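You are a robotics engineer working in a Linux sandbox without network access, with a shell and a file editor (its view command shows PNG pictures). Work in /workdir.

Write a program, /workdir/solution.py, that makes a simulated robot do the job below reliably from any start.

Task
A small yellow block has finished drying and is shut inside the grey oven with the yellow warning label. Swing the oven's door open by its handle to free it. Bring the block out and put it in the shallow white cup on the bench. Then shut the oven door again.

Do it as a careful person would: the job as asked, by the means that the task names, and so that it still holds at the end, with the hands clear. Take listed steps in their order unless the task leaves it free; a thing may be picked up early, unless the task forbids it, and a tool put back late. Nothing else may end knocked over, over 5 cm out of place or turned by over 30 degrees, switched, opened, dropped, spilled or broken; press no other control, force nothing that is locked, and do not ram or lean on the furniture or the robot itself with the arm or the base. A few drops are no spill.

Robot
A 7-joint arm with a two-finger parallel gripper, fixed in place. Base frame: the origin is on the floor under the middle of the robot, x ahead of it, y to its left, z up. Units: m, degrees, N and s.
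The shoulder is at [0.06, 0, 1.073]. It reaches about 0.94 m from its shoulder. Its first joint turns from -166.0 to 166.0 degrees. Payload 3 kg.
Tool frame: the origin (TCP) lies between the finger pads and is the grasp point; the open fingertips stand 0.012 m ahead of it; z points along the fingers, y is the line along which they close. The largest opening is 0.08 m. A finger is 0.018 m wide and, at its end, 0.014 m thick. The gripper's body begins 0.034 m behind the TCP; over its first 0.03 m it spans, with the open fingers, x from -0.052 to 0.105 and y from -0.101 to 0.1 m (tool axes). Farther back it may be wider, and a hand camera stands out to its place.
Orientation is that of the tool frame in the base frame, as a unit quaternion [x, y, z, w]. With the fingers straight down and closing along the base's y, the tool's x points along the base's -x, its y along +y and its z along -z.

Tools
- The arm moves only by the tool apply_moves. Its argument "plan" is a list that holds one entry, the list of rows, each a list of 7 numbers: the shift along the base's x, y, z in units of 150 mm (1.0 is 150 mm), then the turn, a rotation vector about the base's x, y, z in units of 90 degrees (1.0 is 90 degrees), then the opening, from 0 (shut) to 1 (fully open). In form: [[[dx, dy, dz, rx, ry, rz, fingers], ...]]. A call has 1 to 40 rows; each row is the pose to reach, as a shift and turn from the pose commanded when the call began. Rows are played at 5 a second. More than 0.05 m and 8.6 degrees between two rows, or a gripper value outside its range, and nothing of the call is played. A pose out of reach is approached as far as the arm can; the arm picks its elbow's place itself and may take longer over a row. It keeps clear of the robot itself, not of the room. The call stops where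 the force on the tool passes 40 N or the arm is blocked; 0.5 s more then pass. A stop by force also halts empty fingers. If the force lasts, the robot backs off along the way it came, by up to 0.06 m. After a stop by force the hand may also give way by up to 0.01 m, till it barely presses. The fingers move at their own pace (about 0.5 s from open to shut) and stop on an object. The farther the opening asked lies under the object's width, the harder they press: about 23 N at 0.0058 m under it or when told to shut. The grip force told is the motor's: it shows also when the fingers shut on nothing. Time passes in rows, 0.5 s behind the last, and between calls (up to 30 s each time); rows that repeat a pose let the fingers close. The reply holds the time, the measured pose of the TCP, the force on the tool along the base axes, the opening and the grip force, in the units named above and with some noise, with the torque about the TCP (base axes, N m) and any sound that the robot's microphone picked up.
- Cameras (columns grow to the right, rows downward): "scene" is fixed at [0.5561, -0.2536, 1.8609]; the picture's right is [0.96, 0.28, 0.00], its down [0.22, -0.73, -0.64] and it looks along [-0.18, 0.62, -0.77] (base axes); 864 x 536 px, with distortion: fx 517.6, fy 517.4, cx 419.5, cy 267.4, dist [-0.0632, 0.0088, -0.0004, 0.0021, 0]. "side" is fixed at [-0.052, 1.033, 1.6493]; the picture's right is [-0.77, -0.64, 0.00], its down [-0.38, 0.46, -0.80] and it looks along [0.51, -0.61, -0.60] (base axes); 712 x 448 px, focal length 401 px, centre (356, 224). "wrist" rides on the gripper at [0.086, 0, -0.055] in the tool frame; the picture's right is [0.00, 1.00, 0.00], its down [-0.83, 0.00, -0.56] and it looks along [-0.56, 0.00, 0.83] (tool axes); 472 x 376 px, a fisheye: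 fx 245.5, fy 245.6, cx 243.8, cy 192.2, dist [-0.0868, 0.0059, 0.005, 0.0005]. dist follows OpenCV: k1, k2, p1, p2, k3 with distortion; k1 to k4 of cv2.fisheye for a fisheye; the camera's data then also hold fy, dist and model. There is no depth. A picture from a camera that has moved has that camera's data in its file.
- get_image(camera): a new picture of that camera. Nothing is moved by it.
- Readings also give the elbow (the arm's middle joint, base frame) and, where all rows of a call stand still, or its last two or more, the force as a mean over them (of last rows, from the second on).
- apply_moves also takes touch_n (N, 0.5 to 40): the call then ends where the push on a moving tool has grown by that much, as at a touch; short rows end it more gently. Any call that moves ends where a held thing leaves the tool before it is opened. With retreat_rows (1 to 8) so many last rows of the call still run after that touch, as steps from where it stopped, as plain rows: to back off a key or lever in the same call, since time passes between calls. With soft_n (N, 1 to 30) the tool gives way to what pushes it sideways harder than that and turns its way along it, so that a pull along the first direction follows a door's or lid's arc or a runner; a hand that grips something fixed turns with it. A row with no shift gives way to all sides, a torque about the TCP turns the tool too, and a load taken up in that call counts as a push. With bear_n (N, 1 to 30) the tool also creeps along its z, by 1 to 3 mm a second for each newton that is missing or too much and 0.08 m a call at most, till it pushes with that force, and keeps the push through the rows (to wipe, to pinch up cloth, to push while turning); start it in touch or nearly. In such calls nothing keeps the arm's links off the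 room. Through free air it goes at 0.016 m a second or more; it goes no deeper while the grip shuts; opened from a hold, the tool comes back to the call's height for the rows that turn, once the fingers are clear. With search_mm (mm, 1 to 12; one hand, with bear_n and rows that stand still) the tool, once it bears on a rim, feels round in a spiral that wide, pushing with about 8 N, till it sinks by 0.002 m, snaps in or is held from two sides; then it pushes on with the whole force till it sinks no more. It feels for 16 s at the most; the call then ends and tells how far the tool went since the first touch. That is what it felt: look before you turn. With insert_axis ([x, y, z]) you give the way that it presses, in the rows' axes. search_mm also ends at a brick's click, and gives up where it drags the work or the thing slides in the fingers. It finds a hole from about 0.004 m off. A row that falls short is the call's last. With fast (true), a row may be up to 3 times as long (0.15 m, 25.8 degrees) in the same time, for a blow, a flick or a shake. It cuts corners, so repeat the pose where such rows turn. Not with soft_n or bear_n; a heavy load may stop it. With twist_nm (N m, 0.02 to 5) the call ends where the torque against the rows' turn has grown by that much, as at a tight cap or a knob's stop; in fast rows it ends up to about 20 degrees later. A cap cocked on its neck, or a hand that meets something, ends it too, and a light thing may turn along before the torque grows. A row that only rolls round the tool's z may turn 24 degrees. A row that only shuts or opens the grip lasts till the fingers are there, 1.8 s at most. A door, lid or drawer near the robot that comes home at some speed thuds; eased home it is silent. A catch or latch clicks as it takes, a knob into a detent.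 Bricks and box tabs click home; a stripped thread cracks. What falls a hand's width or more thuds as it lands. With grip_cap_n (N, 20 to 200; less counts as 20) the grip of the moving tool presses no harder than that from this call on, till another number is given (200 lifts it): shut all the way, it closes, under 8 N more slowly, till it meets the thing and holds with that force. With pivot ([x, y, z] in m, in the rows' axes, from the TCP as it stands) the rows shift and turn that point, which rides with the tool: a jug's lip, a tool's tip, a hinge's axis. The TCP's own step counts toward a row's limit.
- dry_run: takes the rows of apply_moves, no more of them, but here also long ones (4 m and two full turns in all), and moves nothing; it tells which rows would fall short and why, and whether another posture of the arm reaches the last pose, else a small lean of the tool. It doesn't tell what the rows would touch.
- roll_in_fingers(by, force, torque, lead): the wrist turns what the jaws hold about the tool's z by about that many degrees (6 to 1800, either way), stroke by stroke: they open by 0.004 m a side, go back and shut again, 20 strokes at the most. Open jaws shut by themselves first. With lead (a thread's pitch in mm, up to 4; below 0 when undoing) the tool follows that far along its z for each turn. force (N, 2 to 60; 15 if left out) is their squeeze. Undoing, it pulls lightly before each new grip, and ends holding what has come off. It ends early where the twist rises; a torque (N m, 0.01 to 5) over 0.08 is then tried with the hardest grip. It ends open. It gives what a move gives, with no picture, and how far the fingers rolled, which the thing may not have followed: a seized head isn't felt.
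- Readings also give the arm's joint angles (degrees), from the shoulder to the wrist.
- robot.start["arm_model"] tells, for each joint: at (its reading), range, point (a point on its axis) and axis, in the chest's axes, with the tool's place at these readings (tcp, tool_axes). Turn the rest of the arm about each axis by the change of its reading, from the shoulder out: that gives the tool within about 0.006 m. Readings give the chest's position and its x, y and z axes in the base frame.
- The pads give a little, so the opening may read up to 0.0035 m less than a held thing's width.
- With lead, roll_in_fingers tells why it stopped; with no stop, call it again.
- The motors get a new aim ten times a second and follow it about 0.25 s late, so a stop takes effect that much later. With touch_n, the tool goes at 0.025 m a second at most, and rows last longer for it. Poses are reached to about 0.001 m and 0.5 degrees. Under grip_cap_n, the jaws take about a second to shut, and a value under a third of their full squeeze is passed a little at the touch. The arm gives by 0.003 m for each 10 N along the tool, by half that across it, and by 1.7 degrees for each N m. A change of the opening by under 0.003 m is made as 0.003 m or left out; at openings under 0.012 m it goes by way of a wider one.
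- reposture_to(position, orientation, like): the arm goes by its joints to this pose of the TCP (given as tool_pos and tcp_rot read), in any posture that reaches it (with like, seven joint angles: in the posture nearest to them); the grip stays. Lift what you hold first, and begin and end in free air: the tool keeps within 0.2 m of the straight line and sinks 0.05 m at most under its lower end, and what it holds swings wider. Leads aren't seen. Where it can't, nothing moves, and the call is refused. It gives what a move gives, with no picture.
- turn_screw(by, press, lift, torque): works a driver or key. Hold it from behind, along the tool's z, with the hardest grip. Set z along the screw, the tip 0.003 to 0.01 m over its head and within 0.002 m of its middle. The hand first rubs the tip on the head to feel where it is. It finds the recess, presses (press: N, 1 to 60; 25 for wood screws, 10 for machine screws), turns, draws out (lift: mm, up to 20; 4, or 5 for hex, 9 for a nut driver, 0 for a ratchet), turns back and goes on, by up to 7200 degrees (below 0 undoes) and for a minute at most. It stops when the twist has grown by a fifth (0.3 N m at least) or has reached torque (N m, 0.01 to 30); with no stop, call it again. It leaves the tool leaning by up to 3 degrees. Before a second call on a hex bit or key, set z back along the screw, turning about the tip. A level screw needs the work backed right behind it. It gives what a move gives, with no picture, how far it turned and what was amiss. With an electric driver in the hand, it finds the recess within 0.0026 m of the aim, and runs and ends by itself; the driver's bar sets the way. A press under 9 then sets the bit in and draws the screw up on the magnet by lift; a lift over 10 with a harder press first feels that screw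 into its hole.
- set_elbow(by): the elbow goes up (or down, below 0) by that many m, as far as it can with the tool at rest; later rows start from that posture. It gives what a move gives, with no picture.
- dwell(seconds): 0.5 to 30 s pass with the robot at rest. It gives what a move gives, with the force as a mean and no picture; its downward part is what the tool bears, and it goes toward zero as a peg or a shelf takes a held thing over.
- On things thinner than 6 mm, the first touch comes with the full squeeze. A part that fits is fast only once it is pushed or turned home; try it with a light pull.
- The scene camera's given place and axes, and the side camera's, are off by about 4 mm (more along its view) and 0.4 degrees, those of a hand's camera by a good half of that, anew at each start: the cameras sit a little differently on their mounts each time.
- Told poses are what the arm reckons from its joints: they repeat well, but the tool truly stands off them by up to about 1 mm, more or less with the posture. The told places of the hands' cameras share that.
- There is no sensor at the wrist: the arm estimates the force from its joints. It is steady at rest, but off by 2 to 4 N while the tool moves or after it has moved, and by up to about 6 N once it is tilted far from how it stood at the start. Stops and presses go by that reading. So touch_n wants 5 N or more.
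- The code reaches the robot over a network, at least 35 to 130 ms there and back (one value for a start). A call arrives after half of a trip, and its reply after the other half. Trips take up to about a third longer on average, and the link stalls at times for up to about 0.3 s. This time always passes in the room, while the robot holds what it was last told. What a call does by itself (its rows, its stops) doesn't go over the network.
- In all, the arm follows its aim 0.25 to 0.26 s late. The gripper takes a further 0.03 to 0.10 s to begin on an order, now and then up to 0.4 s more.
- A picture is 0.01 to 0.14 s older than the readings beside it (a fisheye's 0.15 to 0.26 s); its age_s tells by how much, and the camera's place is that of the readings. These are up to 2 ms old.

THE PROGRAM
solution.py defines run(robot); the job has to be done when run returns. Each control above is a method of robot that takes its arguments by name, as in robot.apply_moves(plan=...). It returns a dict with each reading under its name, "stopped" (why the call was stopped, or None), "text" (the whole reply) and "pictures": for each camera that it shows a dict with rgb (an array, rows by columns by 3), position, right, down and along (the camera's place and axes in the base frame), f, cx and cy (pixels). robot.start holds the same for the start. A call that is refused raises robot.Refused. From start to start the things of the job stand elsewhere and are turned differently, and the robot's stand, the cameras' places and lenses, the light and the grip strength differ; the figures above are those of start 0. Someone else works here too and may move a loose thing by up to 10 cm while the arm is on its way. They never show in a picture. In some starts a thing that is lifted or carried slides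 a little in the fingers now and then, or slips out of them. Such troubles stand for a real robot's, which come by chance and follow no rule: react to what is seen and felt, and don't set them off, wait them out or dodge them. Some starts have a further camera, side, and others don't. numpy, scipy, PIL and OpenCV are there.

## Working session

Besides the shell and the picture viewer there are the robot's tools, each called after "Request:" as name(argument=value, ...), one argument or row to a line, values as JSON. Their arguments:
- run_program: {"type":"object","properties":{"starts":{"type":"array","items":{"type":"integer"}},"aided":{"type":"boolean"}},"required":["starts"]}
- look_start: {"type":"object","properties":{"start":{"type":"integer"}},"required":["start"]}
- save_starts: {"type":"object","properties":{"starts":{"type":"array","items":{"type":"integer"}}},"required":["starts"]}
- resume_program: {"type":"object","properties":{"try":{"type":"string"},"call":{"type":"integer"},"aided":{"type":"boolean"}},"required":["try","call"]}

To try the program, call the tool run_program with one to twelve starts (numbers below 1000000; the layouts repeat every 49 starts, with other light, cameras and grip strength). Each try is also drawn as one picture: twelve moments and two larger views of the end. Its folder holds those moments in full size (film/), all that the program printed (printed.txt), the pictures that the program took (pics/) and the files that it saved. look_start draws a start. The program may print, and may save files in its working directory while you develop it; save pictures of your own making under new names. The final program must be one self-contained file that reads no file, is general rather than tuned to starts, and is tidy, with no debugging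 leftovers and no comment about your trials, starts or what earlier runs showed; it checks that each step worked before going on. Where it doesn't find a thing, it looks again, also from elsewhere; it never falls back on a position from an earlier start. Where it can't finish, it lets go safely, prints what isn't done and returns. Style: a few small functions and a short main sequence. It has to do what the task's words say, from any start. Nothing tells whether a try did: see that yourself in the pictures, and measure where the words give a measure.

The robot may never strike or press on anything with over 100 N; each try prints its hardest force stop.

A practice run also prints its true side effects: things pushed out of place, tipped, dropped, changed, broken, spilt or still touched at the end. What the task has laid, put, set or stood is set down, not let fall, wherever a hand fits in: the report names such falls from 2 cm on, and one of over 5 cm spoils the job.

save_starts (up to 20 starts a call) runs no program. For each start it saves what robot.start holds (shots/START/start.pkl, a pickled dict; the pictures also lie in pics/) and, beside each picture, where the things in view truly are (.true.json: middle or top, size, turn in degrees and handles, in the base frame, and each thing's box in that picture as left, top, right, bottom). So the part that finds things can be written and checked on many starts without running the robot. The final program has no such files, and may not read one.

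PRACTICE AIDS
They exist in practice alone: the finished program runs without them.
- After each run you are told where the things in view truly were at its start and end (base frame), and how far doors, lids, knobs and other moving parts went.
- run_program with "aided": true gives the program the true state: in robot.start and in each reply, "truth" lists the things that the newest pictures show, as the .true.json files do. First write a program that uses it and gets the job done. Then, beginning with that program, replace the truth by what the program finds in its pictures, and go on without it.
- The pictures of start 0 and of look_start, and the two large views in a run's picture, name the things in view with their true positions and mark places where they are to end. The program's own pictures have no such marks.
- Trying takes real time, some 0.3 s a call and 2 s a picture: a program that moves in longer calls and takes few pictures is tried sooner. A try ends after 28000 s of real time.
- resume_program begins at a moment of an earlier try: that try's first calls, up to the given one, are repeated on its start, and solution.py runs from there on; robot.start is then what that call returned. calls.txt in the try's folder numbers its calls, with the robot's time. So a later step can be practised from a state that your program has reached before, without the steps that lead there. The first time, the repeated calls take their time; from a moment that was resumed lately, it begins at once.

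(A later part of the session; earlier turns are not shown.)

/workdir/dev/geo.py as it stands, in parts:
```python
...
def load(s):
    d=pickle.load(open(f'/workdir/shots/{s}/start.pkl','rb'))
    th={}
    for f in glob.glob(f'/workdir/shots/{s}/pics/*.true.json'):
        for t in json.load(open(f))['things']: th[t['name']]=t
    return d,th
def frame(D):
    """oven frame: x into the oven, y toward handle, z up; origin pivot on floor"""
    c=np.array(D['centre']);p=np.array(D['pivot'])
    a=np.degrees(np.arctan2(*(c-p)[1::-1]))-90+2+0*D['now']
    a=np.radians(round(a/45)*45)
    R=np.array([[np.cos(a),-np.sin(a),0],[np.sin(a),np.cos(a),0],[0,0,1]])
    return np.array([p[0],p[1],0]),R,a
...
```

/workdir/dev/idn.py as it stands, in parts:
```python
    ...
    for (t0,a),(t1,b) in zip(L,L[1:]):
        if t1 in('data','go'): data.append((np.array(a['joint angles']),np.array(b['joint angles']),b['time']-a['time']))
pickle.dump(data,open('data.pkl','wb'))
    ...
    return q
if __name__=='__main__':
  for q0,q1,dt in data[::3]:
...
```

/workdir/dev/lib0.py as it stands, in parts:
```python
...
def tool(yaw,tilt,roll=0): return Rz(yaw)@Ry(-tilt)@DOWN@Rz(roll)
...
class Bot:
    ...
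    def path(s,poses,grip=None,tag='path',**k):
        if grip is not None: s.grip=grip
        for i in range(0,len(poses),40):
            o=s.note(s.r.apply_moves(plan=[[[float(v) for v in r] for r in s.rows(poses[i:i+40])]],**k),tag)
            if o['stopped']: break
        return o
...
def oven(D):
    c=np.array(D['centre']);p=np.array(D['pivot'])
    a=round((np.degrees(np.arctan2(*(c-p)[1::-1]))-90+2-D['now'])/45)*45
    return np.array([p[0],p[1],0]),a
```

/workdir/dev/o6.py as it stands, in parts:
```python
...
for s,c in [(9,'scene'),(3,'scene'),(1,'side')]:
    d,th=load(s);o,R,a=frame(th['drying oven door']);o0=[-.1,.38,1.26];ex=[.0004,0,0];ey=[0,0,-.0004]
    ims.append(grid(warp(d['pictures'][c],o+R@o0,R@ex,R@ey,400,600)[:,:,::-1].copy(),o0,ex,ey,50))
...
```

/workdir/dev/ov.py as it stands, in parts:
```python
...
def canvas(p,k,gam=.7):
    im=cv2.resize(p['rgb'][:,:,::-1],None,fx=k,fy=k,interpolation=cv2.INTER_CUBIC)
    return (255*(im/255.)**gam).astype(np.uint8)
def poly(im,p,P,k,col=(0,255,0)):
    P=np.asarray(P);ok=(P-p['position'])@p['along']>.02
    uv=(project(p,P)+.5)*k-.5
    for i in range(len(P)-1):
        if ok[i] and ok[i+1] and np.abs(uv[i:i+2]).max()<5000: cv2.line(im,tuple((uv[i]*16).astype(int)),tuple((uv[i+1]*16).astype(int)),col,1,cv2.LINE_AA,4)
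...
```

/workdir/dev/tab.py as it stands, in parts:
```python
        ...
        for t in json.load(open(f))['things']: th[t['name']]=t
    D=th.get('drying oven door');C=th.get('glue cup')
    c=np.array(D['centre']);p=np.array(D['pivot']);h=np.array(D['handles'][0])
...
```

View /workdir/dev/t.png

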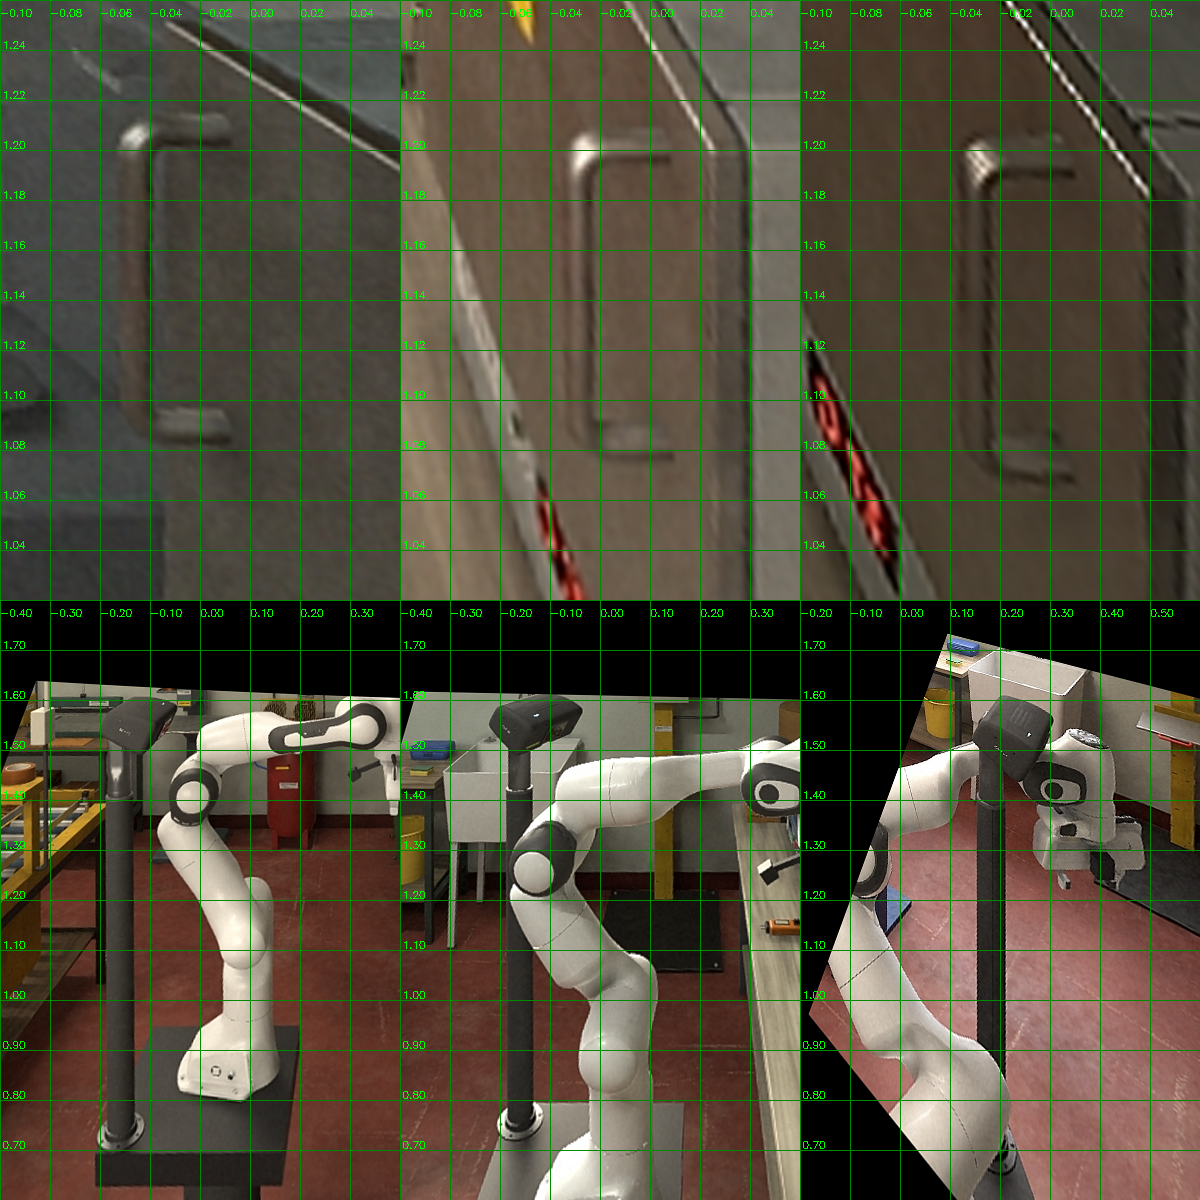

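```bash
mkdir -p /workdir/src; cd /workdir/src; cat > a_model.py <<'E'
"""Open the drying oven, put its yellow block into the white cup and shut the oven again.

The oven is found by its yellow label. Everything else is reckoned in the oven's frame: the origin
lies on the floor under the door's hinge, x points into the oven, y toward the handle and z up.
Each move is first tried on a model of the arm and the bench, and each step is checked afterwards.
Units are m, degrees and N.
"""
import itertools
from collections import namedtuple

import cv2
import numpy as np
from scipy.optimize import least_squares
from scipy.spatial.transform import Rotation

# ---------------------------------------------------------------- sizes of the things

BENCH_Z, SHELF_Z, OVEN_FLOOR_Z, BENCH_EDGE_X = 0.80, 1.02, 0.93, -0.28
LABEL_MIDDLE, LABEL_HALF = np.array([0.001, 0.167, 1.150]), np.array([0.0, 0.055, 0.025])
RED_PARTS = np.array([[0.016, 0.212, 0.865], [0.010, 0.361, 0.865]])  # display and switch
HANDLE_X, HANDLE_Y, HANDLE_WIDTH = -0.036, 0.380, 0.012
CUP_RADIUS, CUP_RIM_Z, CUP_FLOOR_Z = 0.0485, 0.845, 0.804
BLOCK_SIZE, BLOCK_ROUNDING = (0.050, 0.035, 0.025), 0.004

# Obstacles: lowest corner, highest corner and the radius by which the box is grown.
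BENCH = [
    ((-3, -3, 0), (3, 3, BENCH_Z), 0),                  # bench top and all that is lower
    ((0.016, 0.002, 0.8), (0.41, 0.028, 1.231), 0),     # oven: hinge wall
    ((0.016, 0.396, 0.8), (0.41, 0.422, 1.231), 0),     # handle wall
    ((0.016, 0.002, 1.2), (0.41, 0.422, 1.231), 0),     # roof
    ((0.016, 0.002, 0.8), (0.41, 0.422, OVEN_FLOOR_Z), 0),
    ((0.023, 0.002, 1.0), (0.41, 0.422, SHELF_Z), 0),
    ((0.008, 0.35, 0.85), (0.016, 0.372, 0.88), 0.008),  # power switch
    ((-0.115, 0.65, 0.8), (0.22, 0.85, 0.88), 0.005),   # balance and its glass case
    ((-0.02, 0.645, 0.8), (0.22, 0.855, 1.12), 0.005),
    ((-0.04, -0.7, 0.8), (0.5, -0.21, 1.35), 0),        # tester
    ((-0.08, 1.2, 0.8), (0.5, 2.0, 1.25), 0),           # parcel scale
    ((0.18, -3, 1.231), (3, 3, 3), 0),                  # chimney and wall shelf
    ((-3, -3, 0), (-1.35, 3, 3), 0),                    # far side of the aisle
]
DOOR = [
    ((0.001, 0.0, 0.915), (0.015, 0.422, 1.231), 0),
    ((HANDLE_X, HANDLE_Y, 1.08), (0, HANDLE_Y, 1.20), HANDLE_WIDTH / 2),
]
MAST = [((-0.22, 0.16, -0.4), (-0.22, 0.16, 0.4), 0.04),  # the robot's mast, from the shoulder
        ((-0.18, 0.18, 0.47), (-0.18, 0.18, 0.47), 0.12)]

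# ---------------------------------------------------------------- the arm's model

# For each joint: offset along x, offset along z, twist, and sign and zero of its reading.
JOINTS = [(0, 0, 0, 1, 0), (0, 0, -90, 1, 0), (0, 0.316, 90, 1, 0), (0.0825, 0, 90, -1, 0),
          (-0.0825, 0.384, -90, 1, 0), (0, 0, 90, -1, 180), (0.088, 0, 90, 1, 45)]
JOINT_SIGNS = np.array([joint[3] for joint in JOINTS])
JOINT_RANGE = np.array([(-164, 164), (-99, 99), (-164, 164), (28, 172), (-164, 164), (-33, 160),
                        (-209, 119)], float).T
WRIST_TO_TCP, FULL_OPENING, TOOL = 0.207, 0.08, 7
CAMERA_PLACE, CAMERA_PITCH = np.array([0.086, 0, -0.055]), 34.0
FINGERS_DOWN = np.diag([-1.0, 1.0, -1.0])

# Balls that cover the robot: x, y, z and radius in mm, in the frame of their link.
LINK_BALLS = {
    0: [(0, 0, -230, 70), (0, 0, -160, 60), (0, 0, -95, 60), (0, -30, -30, 60), (0, -75, 0, 57)],
    1: [(0, 0, 30, 60), (0, 0, 75, 57), (0, -60, 40, 57), (0, -120, 10, 58), (0, -170, 0, 58)],
    2: [(0, 0, -100, 60), (20, 10, -55, 57), (55, 40, -25, 55), (82, 60, 0, 53)],
    3: [(0, 0, 0, 55), (0, 0, 60, 53), (-40, 35, 35, 55), (-75, 70, 5, 57), (-82, 110, 0, 57)],
    4: [(0, 0, -230, 57), (0, 30, -190, 52), (0, 65, -150, 38), (0, 80, -110, 36),
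        (0, 88, -65, 38), (0, 85, -5, 50), (0, 40, 0, 50)],
    5: [(0, 0, 0, 50), (45, 0, 0, 47), (88, 45, 0, 48), (88, 5, 0, 48)],
}
HAND_BALLS = (
    [(0, 0, z, 46) for z in (-180, -155, -132)] + [(x, -68, -130, 24) for x in (-15, 15)]
    + [(0, 75, -118, 14), (0, 0, -105, 33), (95, 0, -67, 22), (60, 0, -83, 12)]
    + [(0, y, z, 25) for y in range(-80, 81, 32) for z in (-88, -60)]
    + [(x, y, -43, 9) for x in (-10, 10) for y in (-94, -70, -48, -24, 0, 24, 48, 70, 94)]
    + [(-45, y, -54, 9) for y in (-9, 9)] + [(-38, 0, -68, 20)])
FINGER_BALLS = [(x, y, z, 5) for x in (-5, 5)  # y counts from the pad's face
                for y, z in ((5, 8), (9.5, 8), (9.5, -3), (15.5, -14), (21.5, -25))]


def ball_table():
    """One row for each ball: link, x, y, z, radius, side of its finger and the room it wants."""
    rows = [(link, *ball, 0, 12) for link, balls in LINK_BALLS.items() for ball in balls]
    rows += [(TOOL, *ball, 0, 6) for ball in HAND_BALLS]
    rows += [(TOOL, x, side * y, z, r, side, 2) for side in (-1, 1) for x, y, z, r in FINGER_BALLS]
    link, x, y, z, radius, side, room = np.array(rows).T
    return link.astype(int), np.c_[x, y, z] / 1000, radius / 1000, side, room / 1000


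BALL_LINK, BALL_PLACE, BALL_RADIUS, BALL_SIDE, BALL_ROOM = ball_table()

# A path is an array of poses with these columns; DOOR_ANGLE and GAP say how the door and the
# fingers stand at that pose.
X, Y, Z, YAW, TILT, LEAN, DOOR_ANGLE, GAP = range(8)


class Trouble(Exception):
    """A step has not worked."""


def turn(axis, degrees):
    """Rotation matrices about X, Y or Z."""
    angle = np.radians(degrees)
    i, j = (axis + 1) % 3, (axis + 2) % 3
    matrix = np.zeros(np.shape(angle) + (3, 3))
    matrix[..., axis, axis] = 1
    matrix[..., i, i] = matrix[..., j, j] = np.cos(angle)
    matrix[..., j, i], matrix[..., i, j] = np.sin(angle), -np.sin(angle)
    return matrix


def turned(matrix, vector):
    return (matrix @ np.asarray(vector, float)[..., None])[..., 0]


def columns(*values):
    return np.stack(np.broadcast_arrays(*values), -1).astype(float)


def pose_at(place, yaw, tilt, lean, door, gap):
    return columns(*np.moveaxis(place, -1, 0), yaw, tilt, lean, door, gap)


def tool_axes(pose):
    """The fingers point down, then lean sideways, tilt toward +x and turn about the vertical."""
    return (turn(Z, pose[..., YAW]) @ turn(Y, -pose[..., TILT]) @ turn(X, pose[..., LEAN])
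            @ FINGERS_DOWN)


def shifted(pose, shift):
    moved = pose.copy()
    moved[..., :3] += shift
    return moved


def backed_off(pose, distance):
    return shifted(pose, -distance * tool_axes(pose)[..., Z])


def through(corners, steps):
    """Straight legs through the corners, each with its number of steps."""
    legs = [corners[0][..., None, :]]
    for start, end, count in zip(corners, corners[1:], steps):
        share = np.arange(1, count + 1)[:, None] / count
        legs.append(start[..., None, :] + share * (end - start)[..., None, :])
    return np.concatenate(legs, -2)


def box_distance(points, low, high, radius):
    """Distance of points (x, y and z first) from a grown box, below zero inside it."""
    over = [np.maximum(np.float32(a) - p, p - np.float32(b)) for p, a, b in zip(points, low, high)]
    outside = np.sqrt(sum(np.maximum(o, 0) ** 2 for o in over))
    return outside + np.minimum(np.maximum(np.maximum(over[0], over[1]), over[2]), 0) - radius


class Model:
    """Where the robot, the door and the cup stand in the oven's frame."""

    def __init__(self, shoulder):
        self.shoulder = shoulder
        self.oven = np.zeros(3)  # x and y of the hinge, and the oven's yaw, in the base frame
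        self.door = 0.0
        self.cup = None

    def from_base(self, point):
        return (point - np.r_[self.oven[:2], 0]) @ turn(Z, self.oven[2])

    def to_base(self, pose):
        """Place and axes of the tool in the base frame."""
        heading = turn(Z, self.oven[2])
        return turned(heading, pose[..., :3]) + np.r_[self.oven[:2], 0], heading @ tool_axes(pose)

    def frames(self, joints):
        """Origins and axes of the seven links and of the tool."""
        place, axes = self.from_base(self.shoulder), turn(Z, -self.oven[2])
        places, all_axes = [], []
        for angle, (a, d, twist, sign, zero) in zip(np.moveaxis(joints, -1, 0), JOINTS):
            axes = axes @ turn(X, twist) @ turn(Z, 0 * angle)
            place = place + a * axes[..., X] + d * axes[..., Z]
            axes = axes @ turn(Z, sign * angle + zero)
            places.append(place)
            all_axes.append(axes)
        places.append(place + WRIST_TO_TCP * axes[..., Z])
        all_axes.append(axes @ turn(Z, 135))
        return np.stack(places, -2), np.stack(all_axes, -3)

    def reach(self, joints, pose, rounds):
        """Move the joints to the pose by the least motion, as the arm's own control does."""
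        goal = tool_axes(pose)
        for _ in range(rounds):
            places, axes = self.frames(joints)
            hinges = axes[:, :TOOL, :, Z] * JOINT_SIGNS[:, None]
            effect = np.concatenate(
                [np.cross(hinges, places[:, TOOL:] - places[:, :TOOL]), 0.3 * hinges], -1)
            error = np.c_[pose[:, :3] - places[:, TOOL],
                          0.15 * np.cross(axes[:, TOOL], goal, axis=1).sum(-1)]
            damped = effect.swapaxes(1, 2) @ effect + 1e-5 * np.eye(6)
            step = np.degrees(effect @ np.linalg.solve(damped, error[..., None]))[..., 0]
            step /= np.maximum(1, np.abs(step).max(1, keepdims=True) / 30)
            joints = np.clip(joints + step, *JOINT_RANGE)
        return joints

    def follow(self, joints, paths):
        """The joints at each pose of each path."""
        track = [joints]
        for pose in paths.swapaxes(0, 1)[1:]:
            track.append(self.reach(track[-1], pose, 3))
        return np.stack(track, 1)

    def balls(self, track, gap):
        places, axes = self.frames(track)
        points = np.empty((3,) + track.shape[:-1] + BALL_LINK.shape, np.float32)
        for link in set(BALL_LINK):
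            part = BALL_LINK == link
            spots = axes[..., link, :, :] @ BALL_PLACE[part].T + places[..., link, :, None]
            if link == TOOL:
                spots += axes[..., TOOL, :, Y, None] * (np.asarray(gap)[..., None, None] / 2
                                                        * BALL_SIDE[part])
            points[..., part] = np.moveaxis(spots, -2, 0)
        return points

    def clearance(self, track, door, gap):
        """The free room round each ball at each posture of a track."""
        x, y, z = points = self.balls(track, gap)
        mast = [(self.from_base(self.shoulder + low), self.from_base(self.shoulder + high), radius)
                for low, high, radius in MAST]
        angle = np.radians(door, dtype=np.float32)[..., None]
        on_door = (x * np.cos(angle) + y * np.sin(angle), y * np.cos(angle) - x * np.sin(angle), z)
        free = np.ones_like(x)
        for where, boxes in ((points, BENCH + mast), (on_door, DOOR)):
            for box in boxes:
                np.minimum(free, box_distance(where, *box), out=free)
        if self.cup is not None:
            off_wall = np.hypot(x - self.cup[X], y - self.cup[Y]) - CUP_RADIUS
            free = np.minimum(free, np.hypot(off_wall, np.maximum(z - CUP_RIM_Z + 0.0015, 0)) - 0.0015)
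        far = (BALL_LINK >= 5) & (BALL_SIDE == 0)
        for ball in np.flatnonzero(BALL_LINK <= 2):
            apart = np.sqrt(((points[..., far] - points[..., ball, None]) ** 2).sum(0))
            free[..., far] = np.minimum(free[..., far], apart - BALL_RADIUS[ball] - 0.02)
        return free - BALL_RADIUS

    def risk(self, track, door, gap):
        """A cost for each track, which is FORBIDDEN or more if the track cannot be driven."""
        room = self.clearance(track, door, gap).min(-2) / BALL_ROOM - 0.5
        to_stops = np.minimum(track - JOINT_RANGE[0], JOINT_RANGE[1] - track).min(-2) / 6 - 1
        margins = np.concatenate([room, to_stops], -1)
        fault = np.maximum(-margins, 0).max(-1)
        near = np.exp(-np.maximum(margins, 0))
        return near.max(-1) + 0.3 * near.sum(-1) + (fault > 0) * (FORBIDDEN + 10 * fault)

    def path_cost(self, joints, paths):
        track = self.follow(joints, paths)
        places, axes = self.frames(track)
        miss = (np.abs(places[..., TOOL, :] - paths[..., :3]).max((1, 2))
                + 0.1 * np.abs(axes[..., TOOL, :, :] - tool_axes(paths)).max((1, 2, 3)))
        jerks = np.abs(np.diff(track, axis=1, prepend=track[:, :1])).max(2)
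        cost = ((jerks / 25) ** 4).sum(1) + (miss > 0.002) * (10 * FORBIDDEN + 1000 * miss)
        reached = miss <= 0.002
        cost[reached] += self.risk(track[reached], paths[reached, :, DOOR_ANGLE],
                                   paths[reached, :, GAP])
        return cost


E
cat > b_plan.py <<'E'
# ---------------------------------------------------------------- planning

FORBIDDEN = 100.0
RANDOM = np.random.default_rng(0)
USUAL_POSTURES = np.array([(-60, -60, -70, 50, -150, -10, -190), (60, 50, 70, 150, 150, 130, 100)])

# A task has free numbers within bounds; draw(numbers) gives paths and what is disliked about them.
Task = namedtuple("Task", "name bounds draw")
Plan = namedtuple("Plan", "path joints numbers cost")


def evolve(judge, people, spread, rounds, brood=160):
    """Breed rows toward the least cost; judge(rows) gives the rows, put right, and their costs."""
    people, costs = judge(people)
    for share in np.geomspace(0.25, 0.02, rounds):
        best = np.argsort(costs)[:max(4, int(100 * share))]
        parents = people[RANDOM.choice(best, brood)]
        changed = RANDOM.random(parents.shape) < 0.6
        young, young_costs = judge(parents + share * spread * changed * RANDOM.normal(size=parents.shape))
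        people, costs = np.r_[people[best], young], np.r_[costs[best], young_costs]
    return people[costs.argmin()], costs.min()


def plan(model, task, joints, stay=False, rounds=16, tries=3):
    """The best path for a task and the posture to begin it in (the present one, with stay)."""
    low, high = np.array(task.bounds, float).T

    def judge(rows):
        numbers = np.clip(rows[:, 7:], low, high)
        paths, dislike = task.draw(*numbers.T)
        starts = model.reach(np.tile(joints, (len(rows), 1)) if stay else rows[:, :7], paths[:, 0], 12)
        detour = np.linalg.norm(starts - joints, axis=1) / 400
        return np.c_[starts, numbers], model.path_cost(starts, paths) + dislike + detour

    for _ in range(tries):
        numbers = RANDOM.uniform(low, high, (1200, len(low)))
        postures = RANDOM.uniform(*USUAL_POSTURES, (len(numbers), 7))
        reach_out = model.to_base(task.draw(*numbers.T)[0][:, 0])[0] - model.shoulder
        postures[:, 0] += np.degrees(np.arctan2(reach_out[:, Y], reach_out[:, X]))
        postures[::4] = joints
        best, cost = evolve(judge, np.c_[postures, numbers], np.r_[[120] * 7, high - low], rounds)
        if cost < FORBIDDEN:
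            return Plan(task.draw(*best[7:, None])[0][0], best[:7], best[7:], cost)
    raise Trouble(f"there is no clear way to {task.name}")


def plan_transfer(model, start, end, gap):
    """Postures that lead from one posture to another, clear of everything."""
    def judge(rows):
        rows = np.clip(rows, *np.tile(JOINT_RANGE, 2))
        ends = [np.broadcast_to(q, rows[:, :7].shape) for q in (start, end)]
        track = through([ends[0], rows[:, :7], rows[:, 7:], ends[1]], [12, 12, 12])
        room = model.clearance(track, model.door, gap) - 0.02
        fault = np.maximum(-(room - allowed).min((1, 2)), 0)
        near = np.exp(-np.maximum(room, -0.02).min(2) / 0.015).mean(1)
        steps = np.diff(track, axis=1)
        length = np.sqrt(36 * (steps ** 2).sum((1, 2))) / 200
        stride = np.linalg.norm(np.diff(model.frames(track)[0][..., TOOL, :], axis=1), axis=2).max(1)
        return rows, 3 * near + length + (stride / 0.06) ** 4 + (fault > 0) * FORBIDDEN * (1 + 10 * fault)

    allowed = np.minimum(model.clearance(np.array([start, end]), model.door, gap).min(0) - 0.023, 0)
    straight = np.r_[(2 * start + end) / 3, (start + 2 * end) / 3]
    for spread in (25, 45, 70):
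        rows = straight + RANDOM.normal(size=(400, 14)) * RANDOM.uniform(0, spread, (400, 1))
        rows[0] = straight
        best, cost = evolve(judge, rows, np.full(14, 3 * spread), 10, brood=100)
        if cost < FORBIDDEN:
            return [start, best[:7], best[7:], end]
    raise Trouble("there is no clear way for the arm")


def look_task(model, target, distance, headings, slopes):
    """Aim the wrist camera at a target, from within a range of headings and downward slopes."""
    def draw(flip, heading, slope, far, aside):
        sight = turned(turn(Z, heading) @ turn(Y, slope), [1, 0, 0])
        upright = flip > 0
        pose = pose_at(target - far[:, None] * sight, heading + aside + 180 * upright,
                       np.where(upright, -1, 1) * (90 - slope) - CAMERA_PITCH, 0, model.door, FULL_OPENING)
        pose = shifted(pose, -turned(tool_axes(pose), CAMERA_PLACE))
        off_middle = sum(((v - np.mean(r)) / np.ptp(r)) ** 2
                         for v, r in ((heading, headings), (slope, slopes), (far, distance)))
        return pose[:, None], off_middle + (aside / 40) ** 2
    return Task("a place to look from", [(-1, 1), headings, slopes, distance, (-20, 20)], draw)


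def door_task(start, ends):
    """Take the handle with the door at start, swing it to an angle within ends, and back off."""
    def draw(end, height, *attitude):
        share = np.linspace(0, 1, 17)
        blend = np.array([(1 - share) ** 2, 2 * share * (1 - share), share ** 2])
        tilt, askew = np.array(attitude[:3]).T @ blend, np.array(attitude[3:]).T @ blend
        angle = start + (end - start)[:, None] * share
        bar = turned(turn(Z, angle), columns(HANDLE_X, HANDLE_Y, height[:, None]))
        arc = pose_at(bar, angle + askew, tilt, 0, angle, 0.04)
        paths = np.concatenate([backed_off(arc[:, :1], 0.07), backed_off(arc[:, :1], 0.03), arc,
                                backed_off(arc[:, -1:], 0.03), backed_off(arc[:, -1:], 0.07)], 1)
        twisting = np.ptp(tilt, axis=1) ** 2 + np.ptp(askew, axis=1) ** 2
        return paths, (max(ends) - end) / 25 + twisting / 60 ** 2 + ((askew / 45) ** 2).mean(1)
    return Task("swing the door", [ends, (1.11, 1.178)] + [(15, 80)] * 3 + [(-55, 55)] * 3, draw)


E
cd ../dev; cat > pl.py <<'E'
import sys,time
from geo import load,frame
exec(''.join(open('/workdir/src/'+f).read() for f in ('a_model.py','b_plan.py')))
np.set_printoptions(precision=3,suppress=True,linewidth=180)
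def setup(s):
    d,th=load(s);o,R,a=frame(th['drying oven door']);m=Model(np.array([.06,0,1.073]));m.oven=np.array([o[0],o[1],np.degrees(a)])
    if 'glue cup' in th: m.cup=m.from_base(np.array(th['glue cup']['top']))
    return m,np.array(d['joint angles'])
def report(m,p):
    tr=m.follow(p.joints[None],p.path[None]);c=m.clearance(tr,p.path[None,:,DOOR_ANGLE],p.path[None,:,GAP])[0]
    g=[c[:,BALL_ROOM==r].min()*1000 for r in (.012,.006,.002)]
    return 'cost %.2f clr %.0f %.0f %.0f lim %.0f step %.0f'%(p.cost,*g,np.minimum(tr-JOINT_RANGE[0],JOINT_RANGE[1]-tr).min(),np.abs(np.diff(tr[0],axis=0,prepend=tr[0,:1])).max())
if __name__=='__main__':
    seen=set()
    for s in range(49):
        m,q=setup(s);key=tuple(m.oven.round(2))
        if key in seen: continue
        seen.add(key);t=time.time()
        try: p=plan(m,door_task(0,(80,100)),q);print(s,m.from_base(m.shoulder)[:2],report(m,p),p.numbers.round(2),p.joints.round(),'%.1fs'%(time.time()-t),flush=True)
        except Trouble as e: print(s,e)
E
python3 pl.py
cat > o7.py <<'E'
from ov import *
from pl import *
L=pickle.load(open('../runs/007_start50/log.pkl','rb'));L0=pickle.load(open('../runs/005_start0/log.pkl','rb'))
items=[]
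for LL,want in ((L,[1,3]),(L0,[1,5])):
    n=0
    for tag,o in LL:
        if 'tcp_rot' in o:last=o
        if tag in('pic scene','pic side'):
            if n in want or (LL is L and n==2): items.append((last,list(o['pictures'].values())[0]))
            n+=1
ims=[]
for o,p in items[1:5]:
    m=Model(np.array([.06,0,1.073]));k=900/p['rgb'].shape[1];im=canvas(p,k,1)
    B=m.balls(np.array(o['joint angles']),o['gripper_width']).T
    for c,r in zip(B,BALL_RADIUS):
        v=c-p['position'];v/=np.linalg.norm(v);a=np.cross(v,[0,0,1]);a/=np.linalg.norm(a);b=np.cross(v,a);t=np.linspace(0,6.3,24)[:,None]
        poly(im,p,c+r*(a*np.cos(t)+b*np.sin(t)),k,(255,80,0))
    ims.append(im[:558])
cv2.imwrite('t.png',np.vstack([np.hstack(ims[:2]),np.hstack(ims[2:4])]))
E
python3 o7.py
```

```text
0 there is no clear way to swing the door
1 there is no clear way to swing the door
2 there is no clear way to swing the door
3 there is no clear way to swing the door
4 there is no clear way to swing the door
5 there is no clear way to swing the door
6 there is no clear way to swing the door
7 there is no clear way to swing the door
8 there is no clear way to swing the door
9 there is no clear way to swing the door
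10 there is no clear way to swing the door
13 there is no clear way to swing the door
16 there is no clear way to swing the door
17 there is no clear way to swing the door
20 there is no clear way to swing the door
25 there is no clear way to swing the door
28 there is no clear way to swing the door
29 there is no clear way to swing the door
30 there is no clear way to swing the door
34 there is no clear way to swing the door
35 there is no clear way to swing the door
36 there is no clear way to swing the door
39 there is no clear way to swing the door
40 there is no clear way to swing the door
42 there is no clear way to swing the door
46 there is no clear way to swing the door
```

View /workdir/dev/t.png

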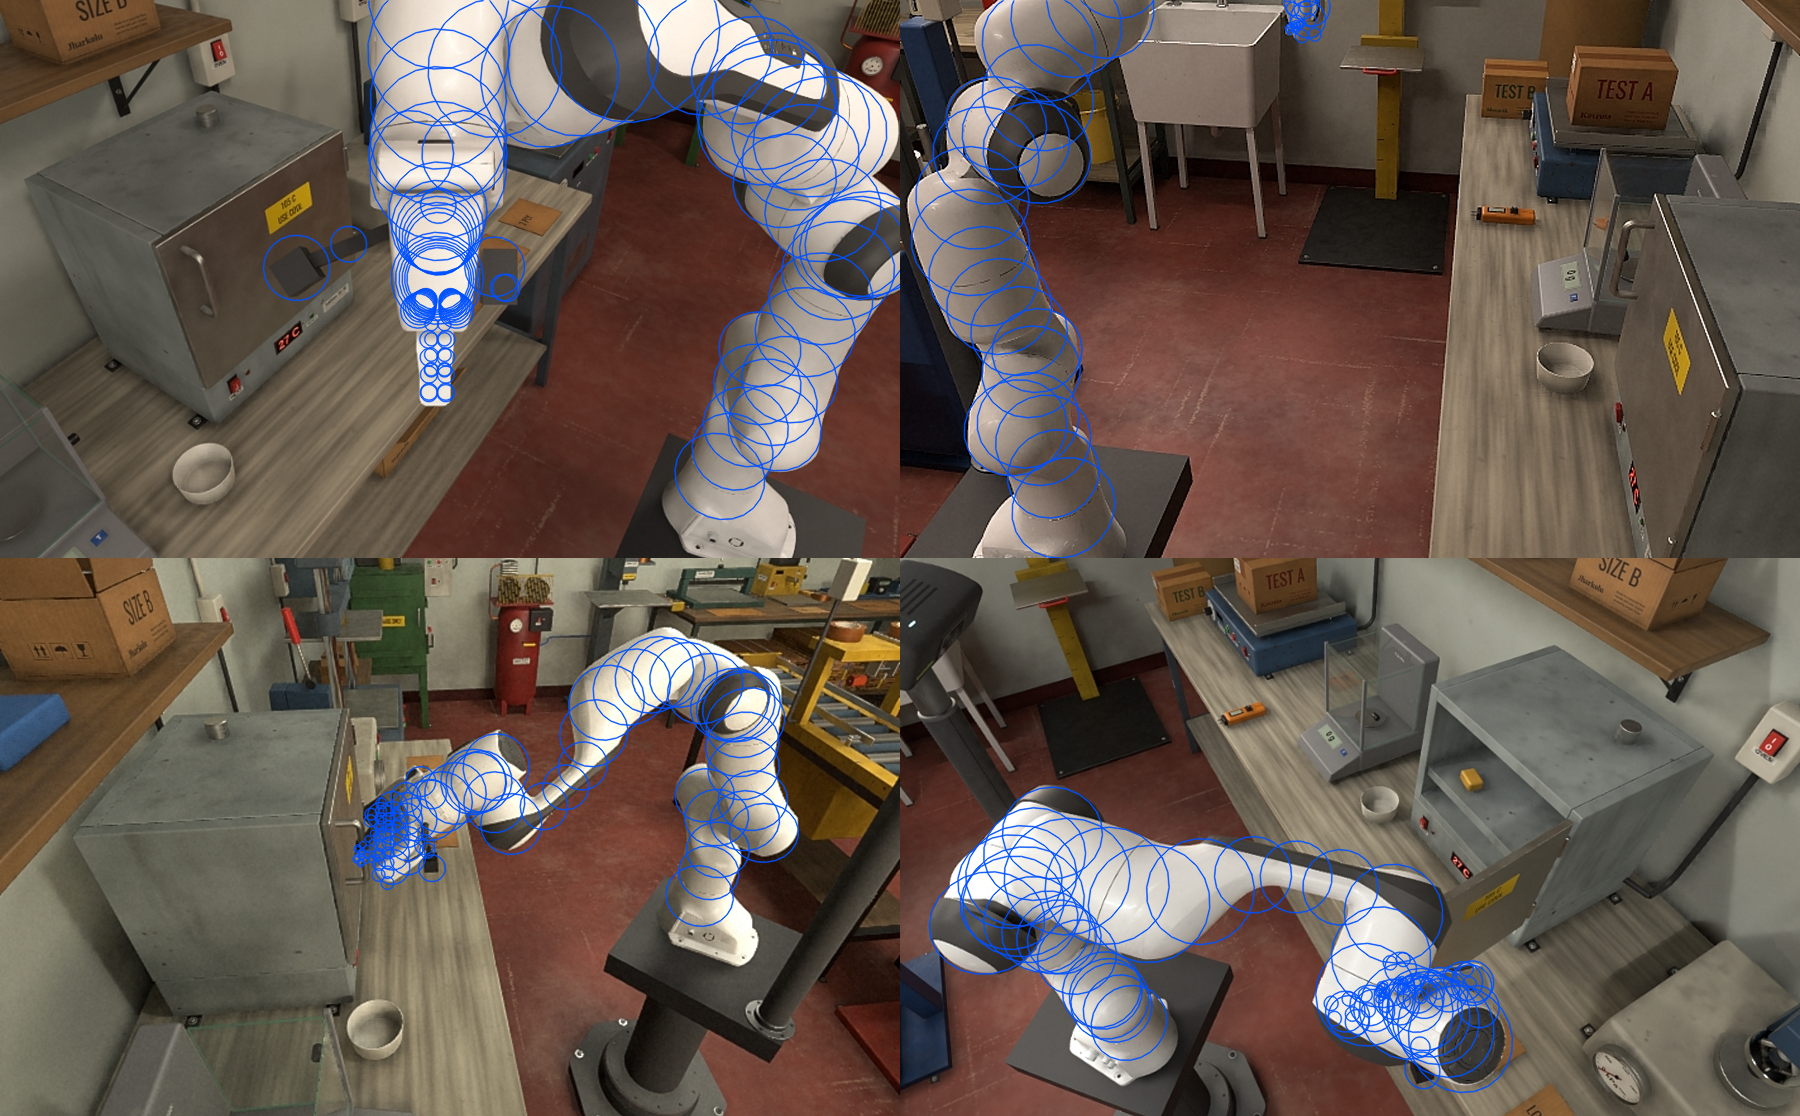

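```bash
cd /workdir/dev; sed -i 's/0: \[(0, 0, -230, 70), (0, 0, -160, 60), /0: [(0, 0, -160, 62), /' ../src/a_model.py; python3 pl.py
```

```text
0 [-0.769  0.218] cost 1.14 clr 51 11 11 lim 27 step 11 [ 98.09   1.18  39.59  38.62  40.75  -3.04  -2.9  -14.28] [ 89.   8. -31. 100. -12.  35.  25.] 3.1s
1 [-0.802  0.06 ] cost 1.00 clr 51 13 12 lim 28 step 13 [100.     1.18  49.31  42.79  48.47   9.69   5.51  -2.76] [ 66.  26. -50.  91.  14.  23.   9.] 2.9s
2 [-0.702  0.01 ] cost 1.03 clr 51 11 13 lim 16 step 11 [100.     1.18  41.17  37.54  41.01   5.95   5.45  -0.02] [ 53.  10. -22.  97. -22.  38.  40.] 2.8s
3 [-0.702  0.06 ] cost 1.01 clr 51 11 13 lim 17 step 10 [100.     1.18  39.2   38.26  39.81   6.14   4.51  -0.25] [ 46.   6. -18. 101. -20.  38.  34.] 2.9s
4 [-0.752  0.06 ] cost 0.99 clr 51 12 12 lim 21 step 11 [100.     1.18  44.34  41.39  44.27   8.72   4.79  -1.47] [ 57.  13. -34.  97. -10.  29.  25.] 3.0s
5 [-0.802  0.01 ] cost 1.10 clr 51 14 11 lim 27 step 13 [100.     1.18  53.39  41.64  52.67  12.06   4.92   0.77] [ 69.  31. -51.  89.  19.  19.   7.] 2.3s
6 [-0.67  -0.083] cost 1.33 clr 45 11 12 lim 14 step 11 [100.     1.18  41.75  33.75  39.81  11.18   4.22   3.16] [ 96.  15. -12.  90. -25.  40.  43.] 2.0s
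7 [-0.72   0.368] cost 1.43 clr 51 12 10 lim 27 step 12 [ 90.62   1.18  42.48  42.12  42.28  -2.17  -1.83 -18.27] [ 79.  -8. -32. 119. -14.  26.  14.] 3.0s
8 [-0.552  0.26 ] cost 1.28 clr 38 9 12 lim 12 step 10 [100.     1.18  30.47  29.29  30.51   9.39   7.14   3.92] [  1. -29.  11. 133.   5.  45.  -0.] 3.0s
9 [-0.569  0.418] cost 1.56 clr 51 10 12 lim 17 step 14 [ 89.98   1.18  36.3   36.28  36.18   0.98   0.01 -10.28] [ 42. -31.  -2. 138.   4.  36.  -9.] 3.0s
10 [-0.602  0.31 ] cost 1.23 clr 51 10 13 lim 16 step 13 [100.     1.18  33.9   33.78  33.79   6.39   1.85  -2.79] [ 14. -23.  -6. 131.  -5.  39.   4.] 2.9s
13 [-0.752  0.11 ] cost 1.04 clr 51 12 12 lim 22 step 10 [100.     1.18  43.3   42.48  43.55  11.14   0.72   0.05] [ 50.   9. -30. 102.  -7.  28.  16.] 3.0s
16 [-0.769 -0.033] cost 1.08 clr 47 13 12 lim 23 step 13 [100.     1.18  50.33  38.28  50.09  10.54   5.15   1.02] [114.  27. -45.  87.   0.  25.  24.] 2.8s
17 [-0.702  0.11 ] cost 1.02 clr 51 11 13 lim 18 step 10 [100.     1.18  39.41  38.19  39.22   7.21   5.05  -0.16] [ 42.   1. -18. 107. -18.  35.  29.] 3.0s
20 [-0.712  0.4  ] cost 1.69 clr 40 13 9 lim 17 step 10 [ 85.83   1.18  45.44  45.5   46.14  -6.46  -5.4  -21.63] [122. -10. -32. 123. -23.  22.  22.] 2.7s
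25 [-0.802  0.11 ] cost 1.00 clr 51 13 13 lim 29 step 12 [100.     1.18  46.55  43.52  46.25   6.78   7.86  -6.4 ] [ 64.  22. -49.  93.  10.  26.  10.] 3.0s
28 [-0.82   0.018] cost 1.12 clr 49 14 12 lim 30 step 14 [100.     1.18  54.16  41.18  54.13   9.17   6.73  -4.27] [115.  36. -55.  85.  24.  21.   8.] 2.9s
29 [-0.769  0.153] cost 1.02 clr 51 13 13 lim 25 step 11 [100.     1.18  43.72  43.61  43.75   5.54   5.69  -4.49] [ 14.  11. -43. 102.  -5.  28.  17.] 2.9s
30 [-0.612  0.4  ] cost 1.57 clr 51 12 11 lim 18 step 13 [ 89.13   1.18  41.45  41.55  41.39   2.09   2.54 -14.34] [100. -26. -12. 137.  -4.  27.  -1.] 2.6s
34 [-0.512  0.5  ] cost 1.87 clr 51 11 11 lim 17 step 14 [ 82.56   1.18  36.77  36.69  36.61  -3.81  -0.15 -16.09] [ 90. -40. -14. 144.  -5.  39.  -7.] 2.7s
35 [-0.662  0.55 ] cost 2.16 clr 51 16 6 lim 27 step 14 [ 80.     1.18  55.65  54.67  55.05  -1.86   1.48 -30.77] [ 61. -14.  15. 130.  59.  15. -62.] 2.5s
36 [-0.652 -0.04 ] cost 1.12 clr 51 10 12 lim 13 step 10 [100.     1.18  36.94  34.54  36.38   8.62   7.23   6.2 ] [ 46.   9.  -8.  95. -23.  46.  42.] 2.8s
39 [-0.652  0.36 ] cost 1.37 clr 51 11 13 lim 21 step 14 [92.    1.18 39.65 39.51 39.05  7.74 -4.11 -7.36] [  8. -17.  -7. 129.   5.  29. -10.] 3.0s
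40 [-0.702  0.41 ] cost 1.47 clr 51 19 10 lim 27 step 12 [ 85.89   1.18  61.96  62.42  62.52  -0.97   2.1  -19.11] [-87. -56.  70. 128. 107.  42. -67.] 2.8s
42 [-0.519  0.368] cost 1.36 clr 51 9 14 lim 13 step 14 [100.     1.18  29.93  30.11  30.     1.58   4.16  -2.97] [ 39. -37.   6. 139.   6.  48.  -5.] 2.9s
46 [-0.719  0.018] cost 1.03 clr 51 11 12 lim 18 step 11 [100.     1.18  40.73  37.9   40.57   8.66   0.75   1.01] [ 94.  12. -20.  95. -17.  37.  33.] 2.9s
```

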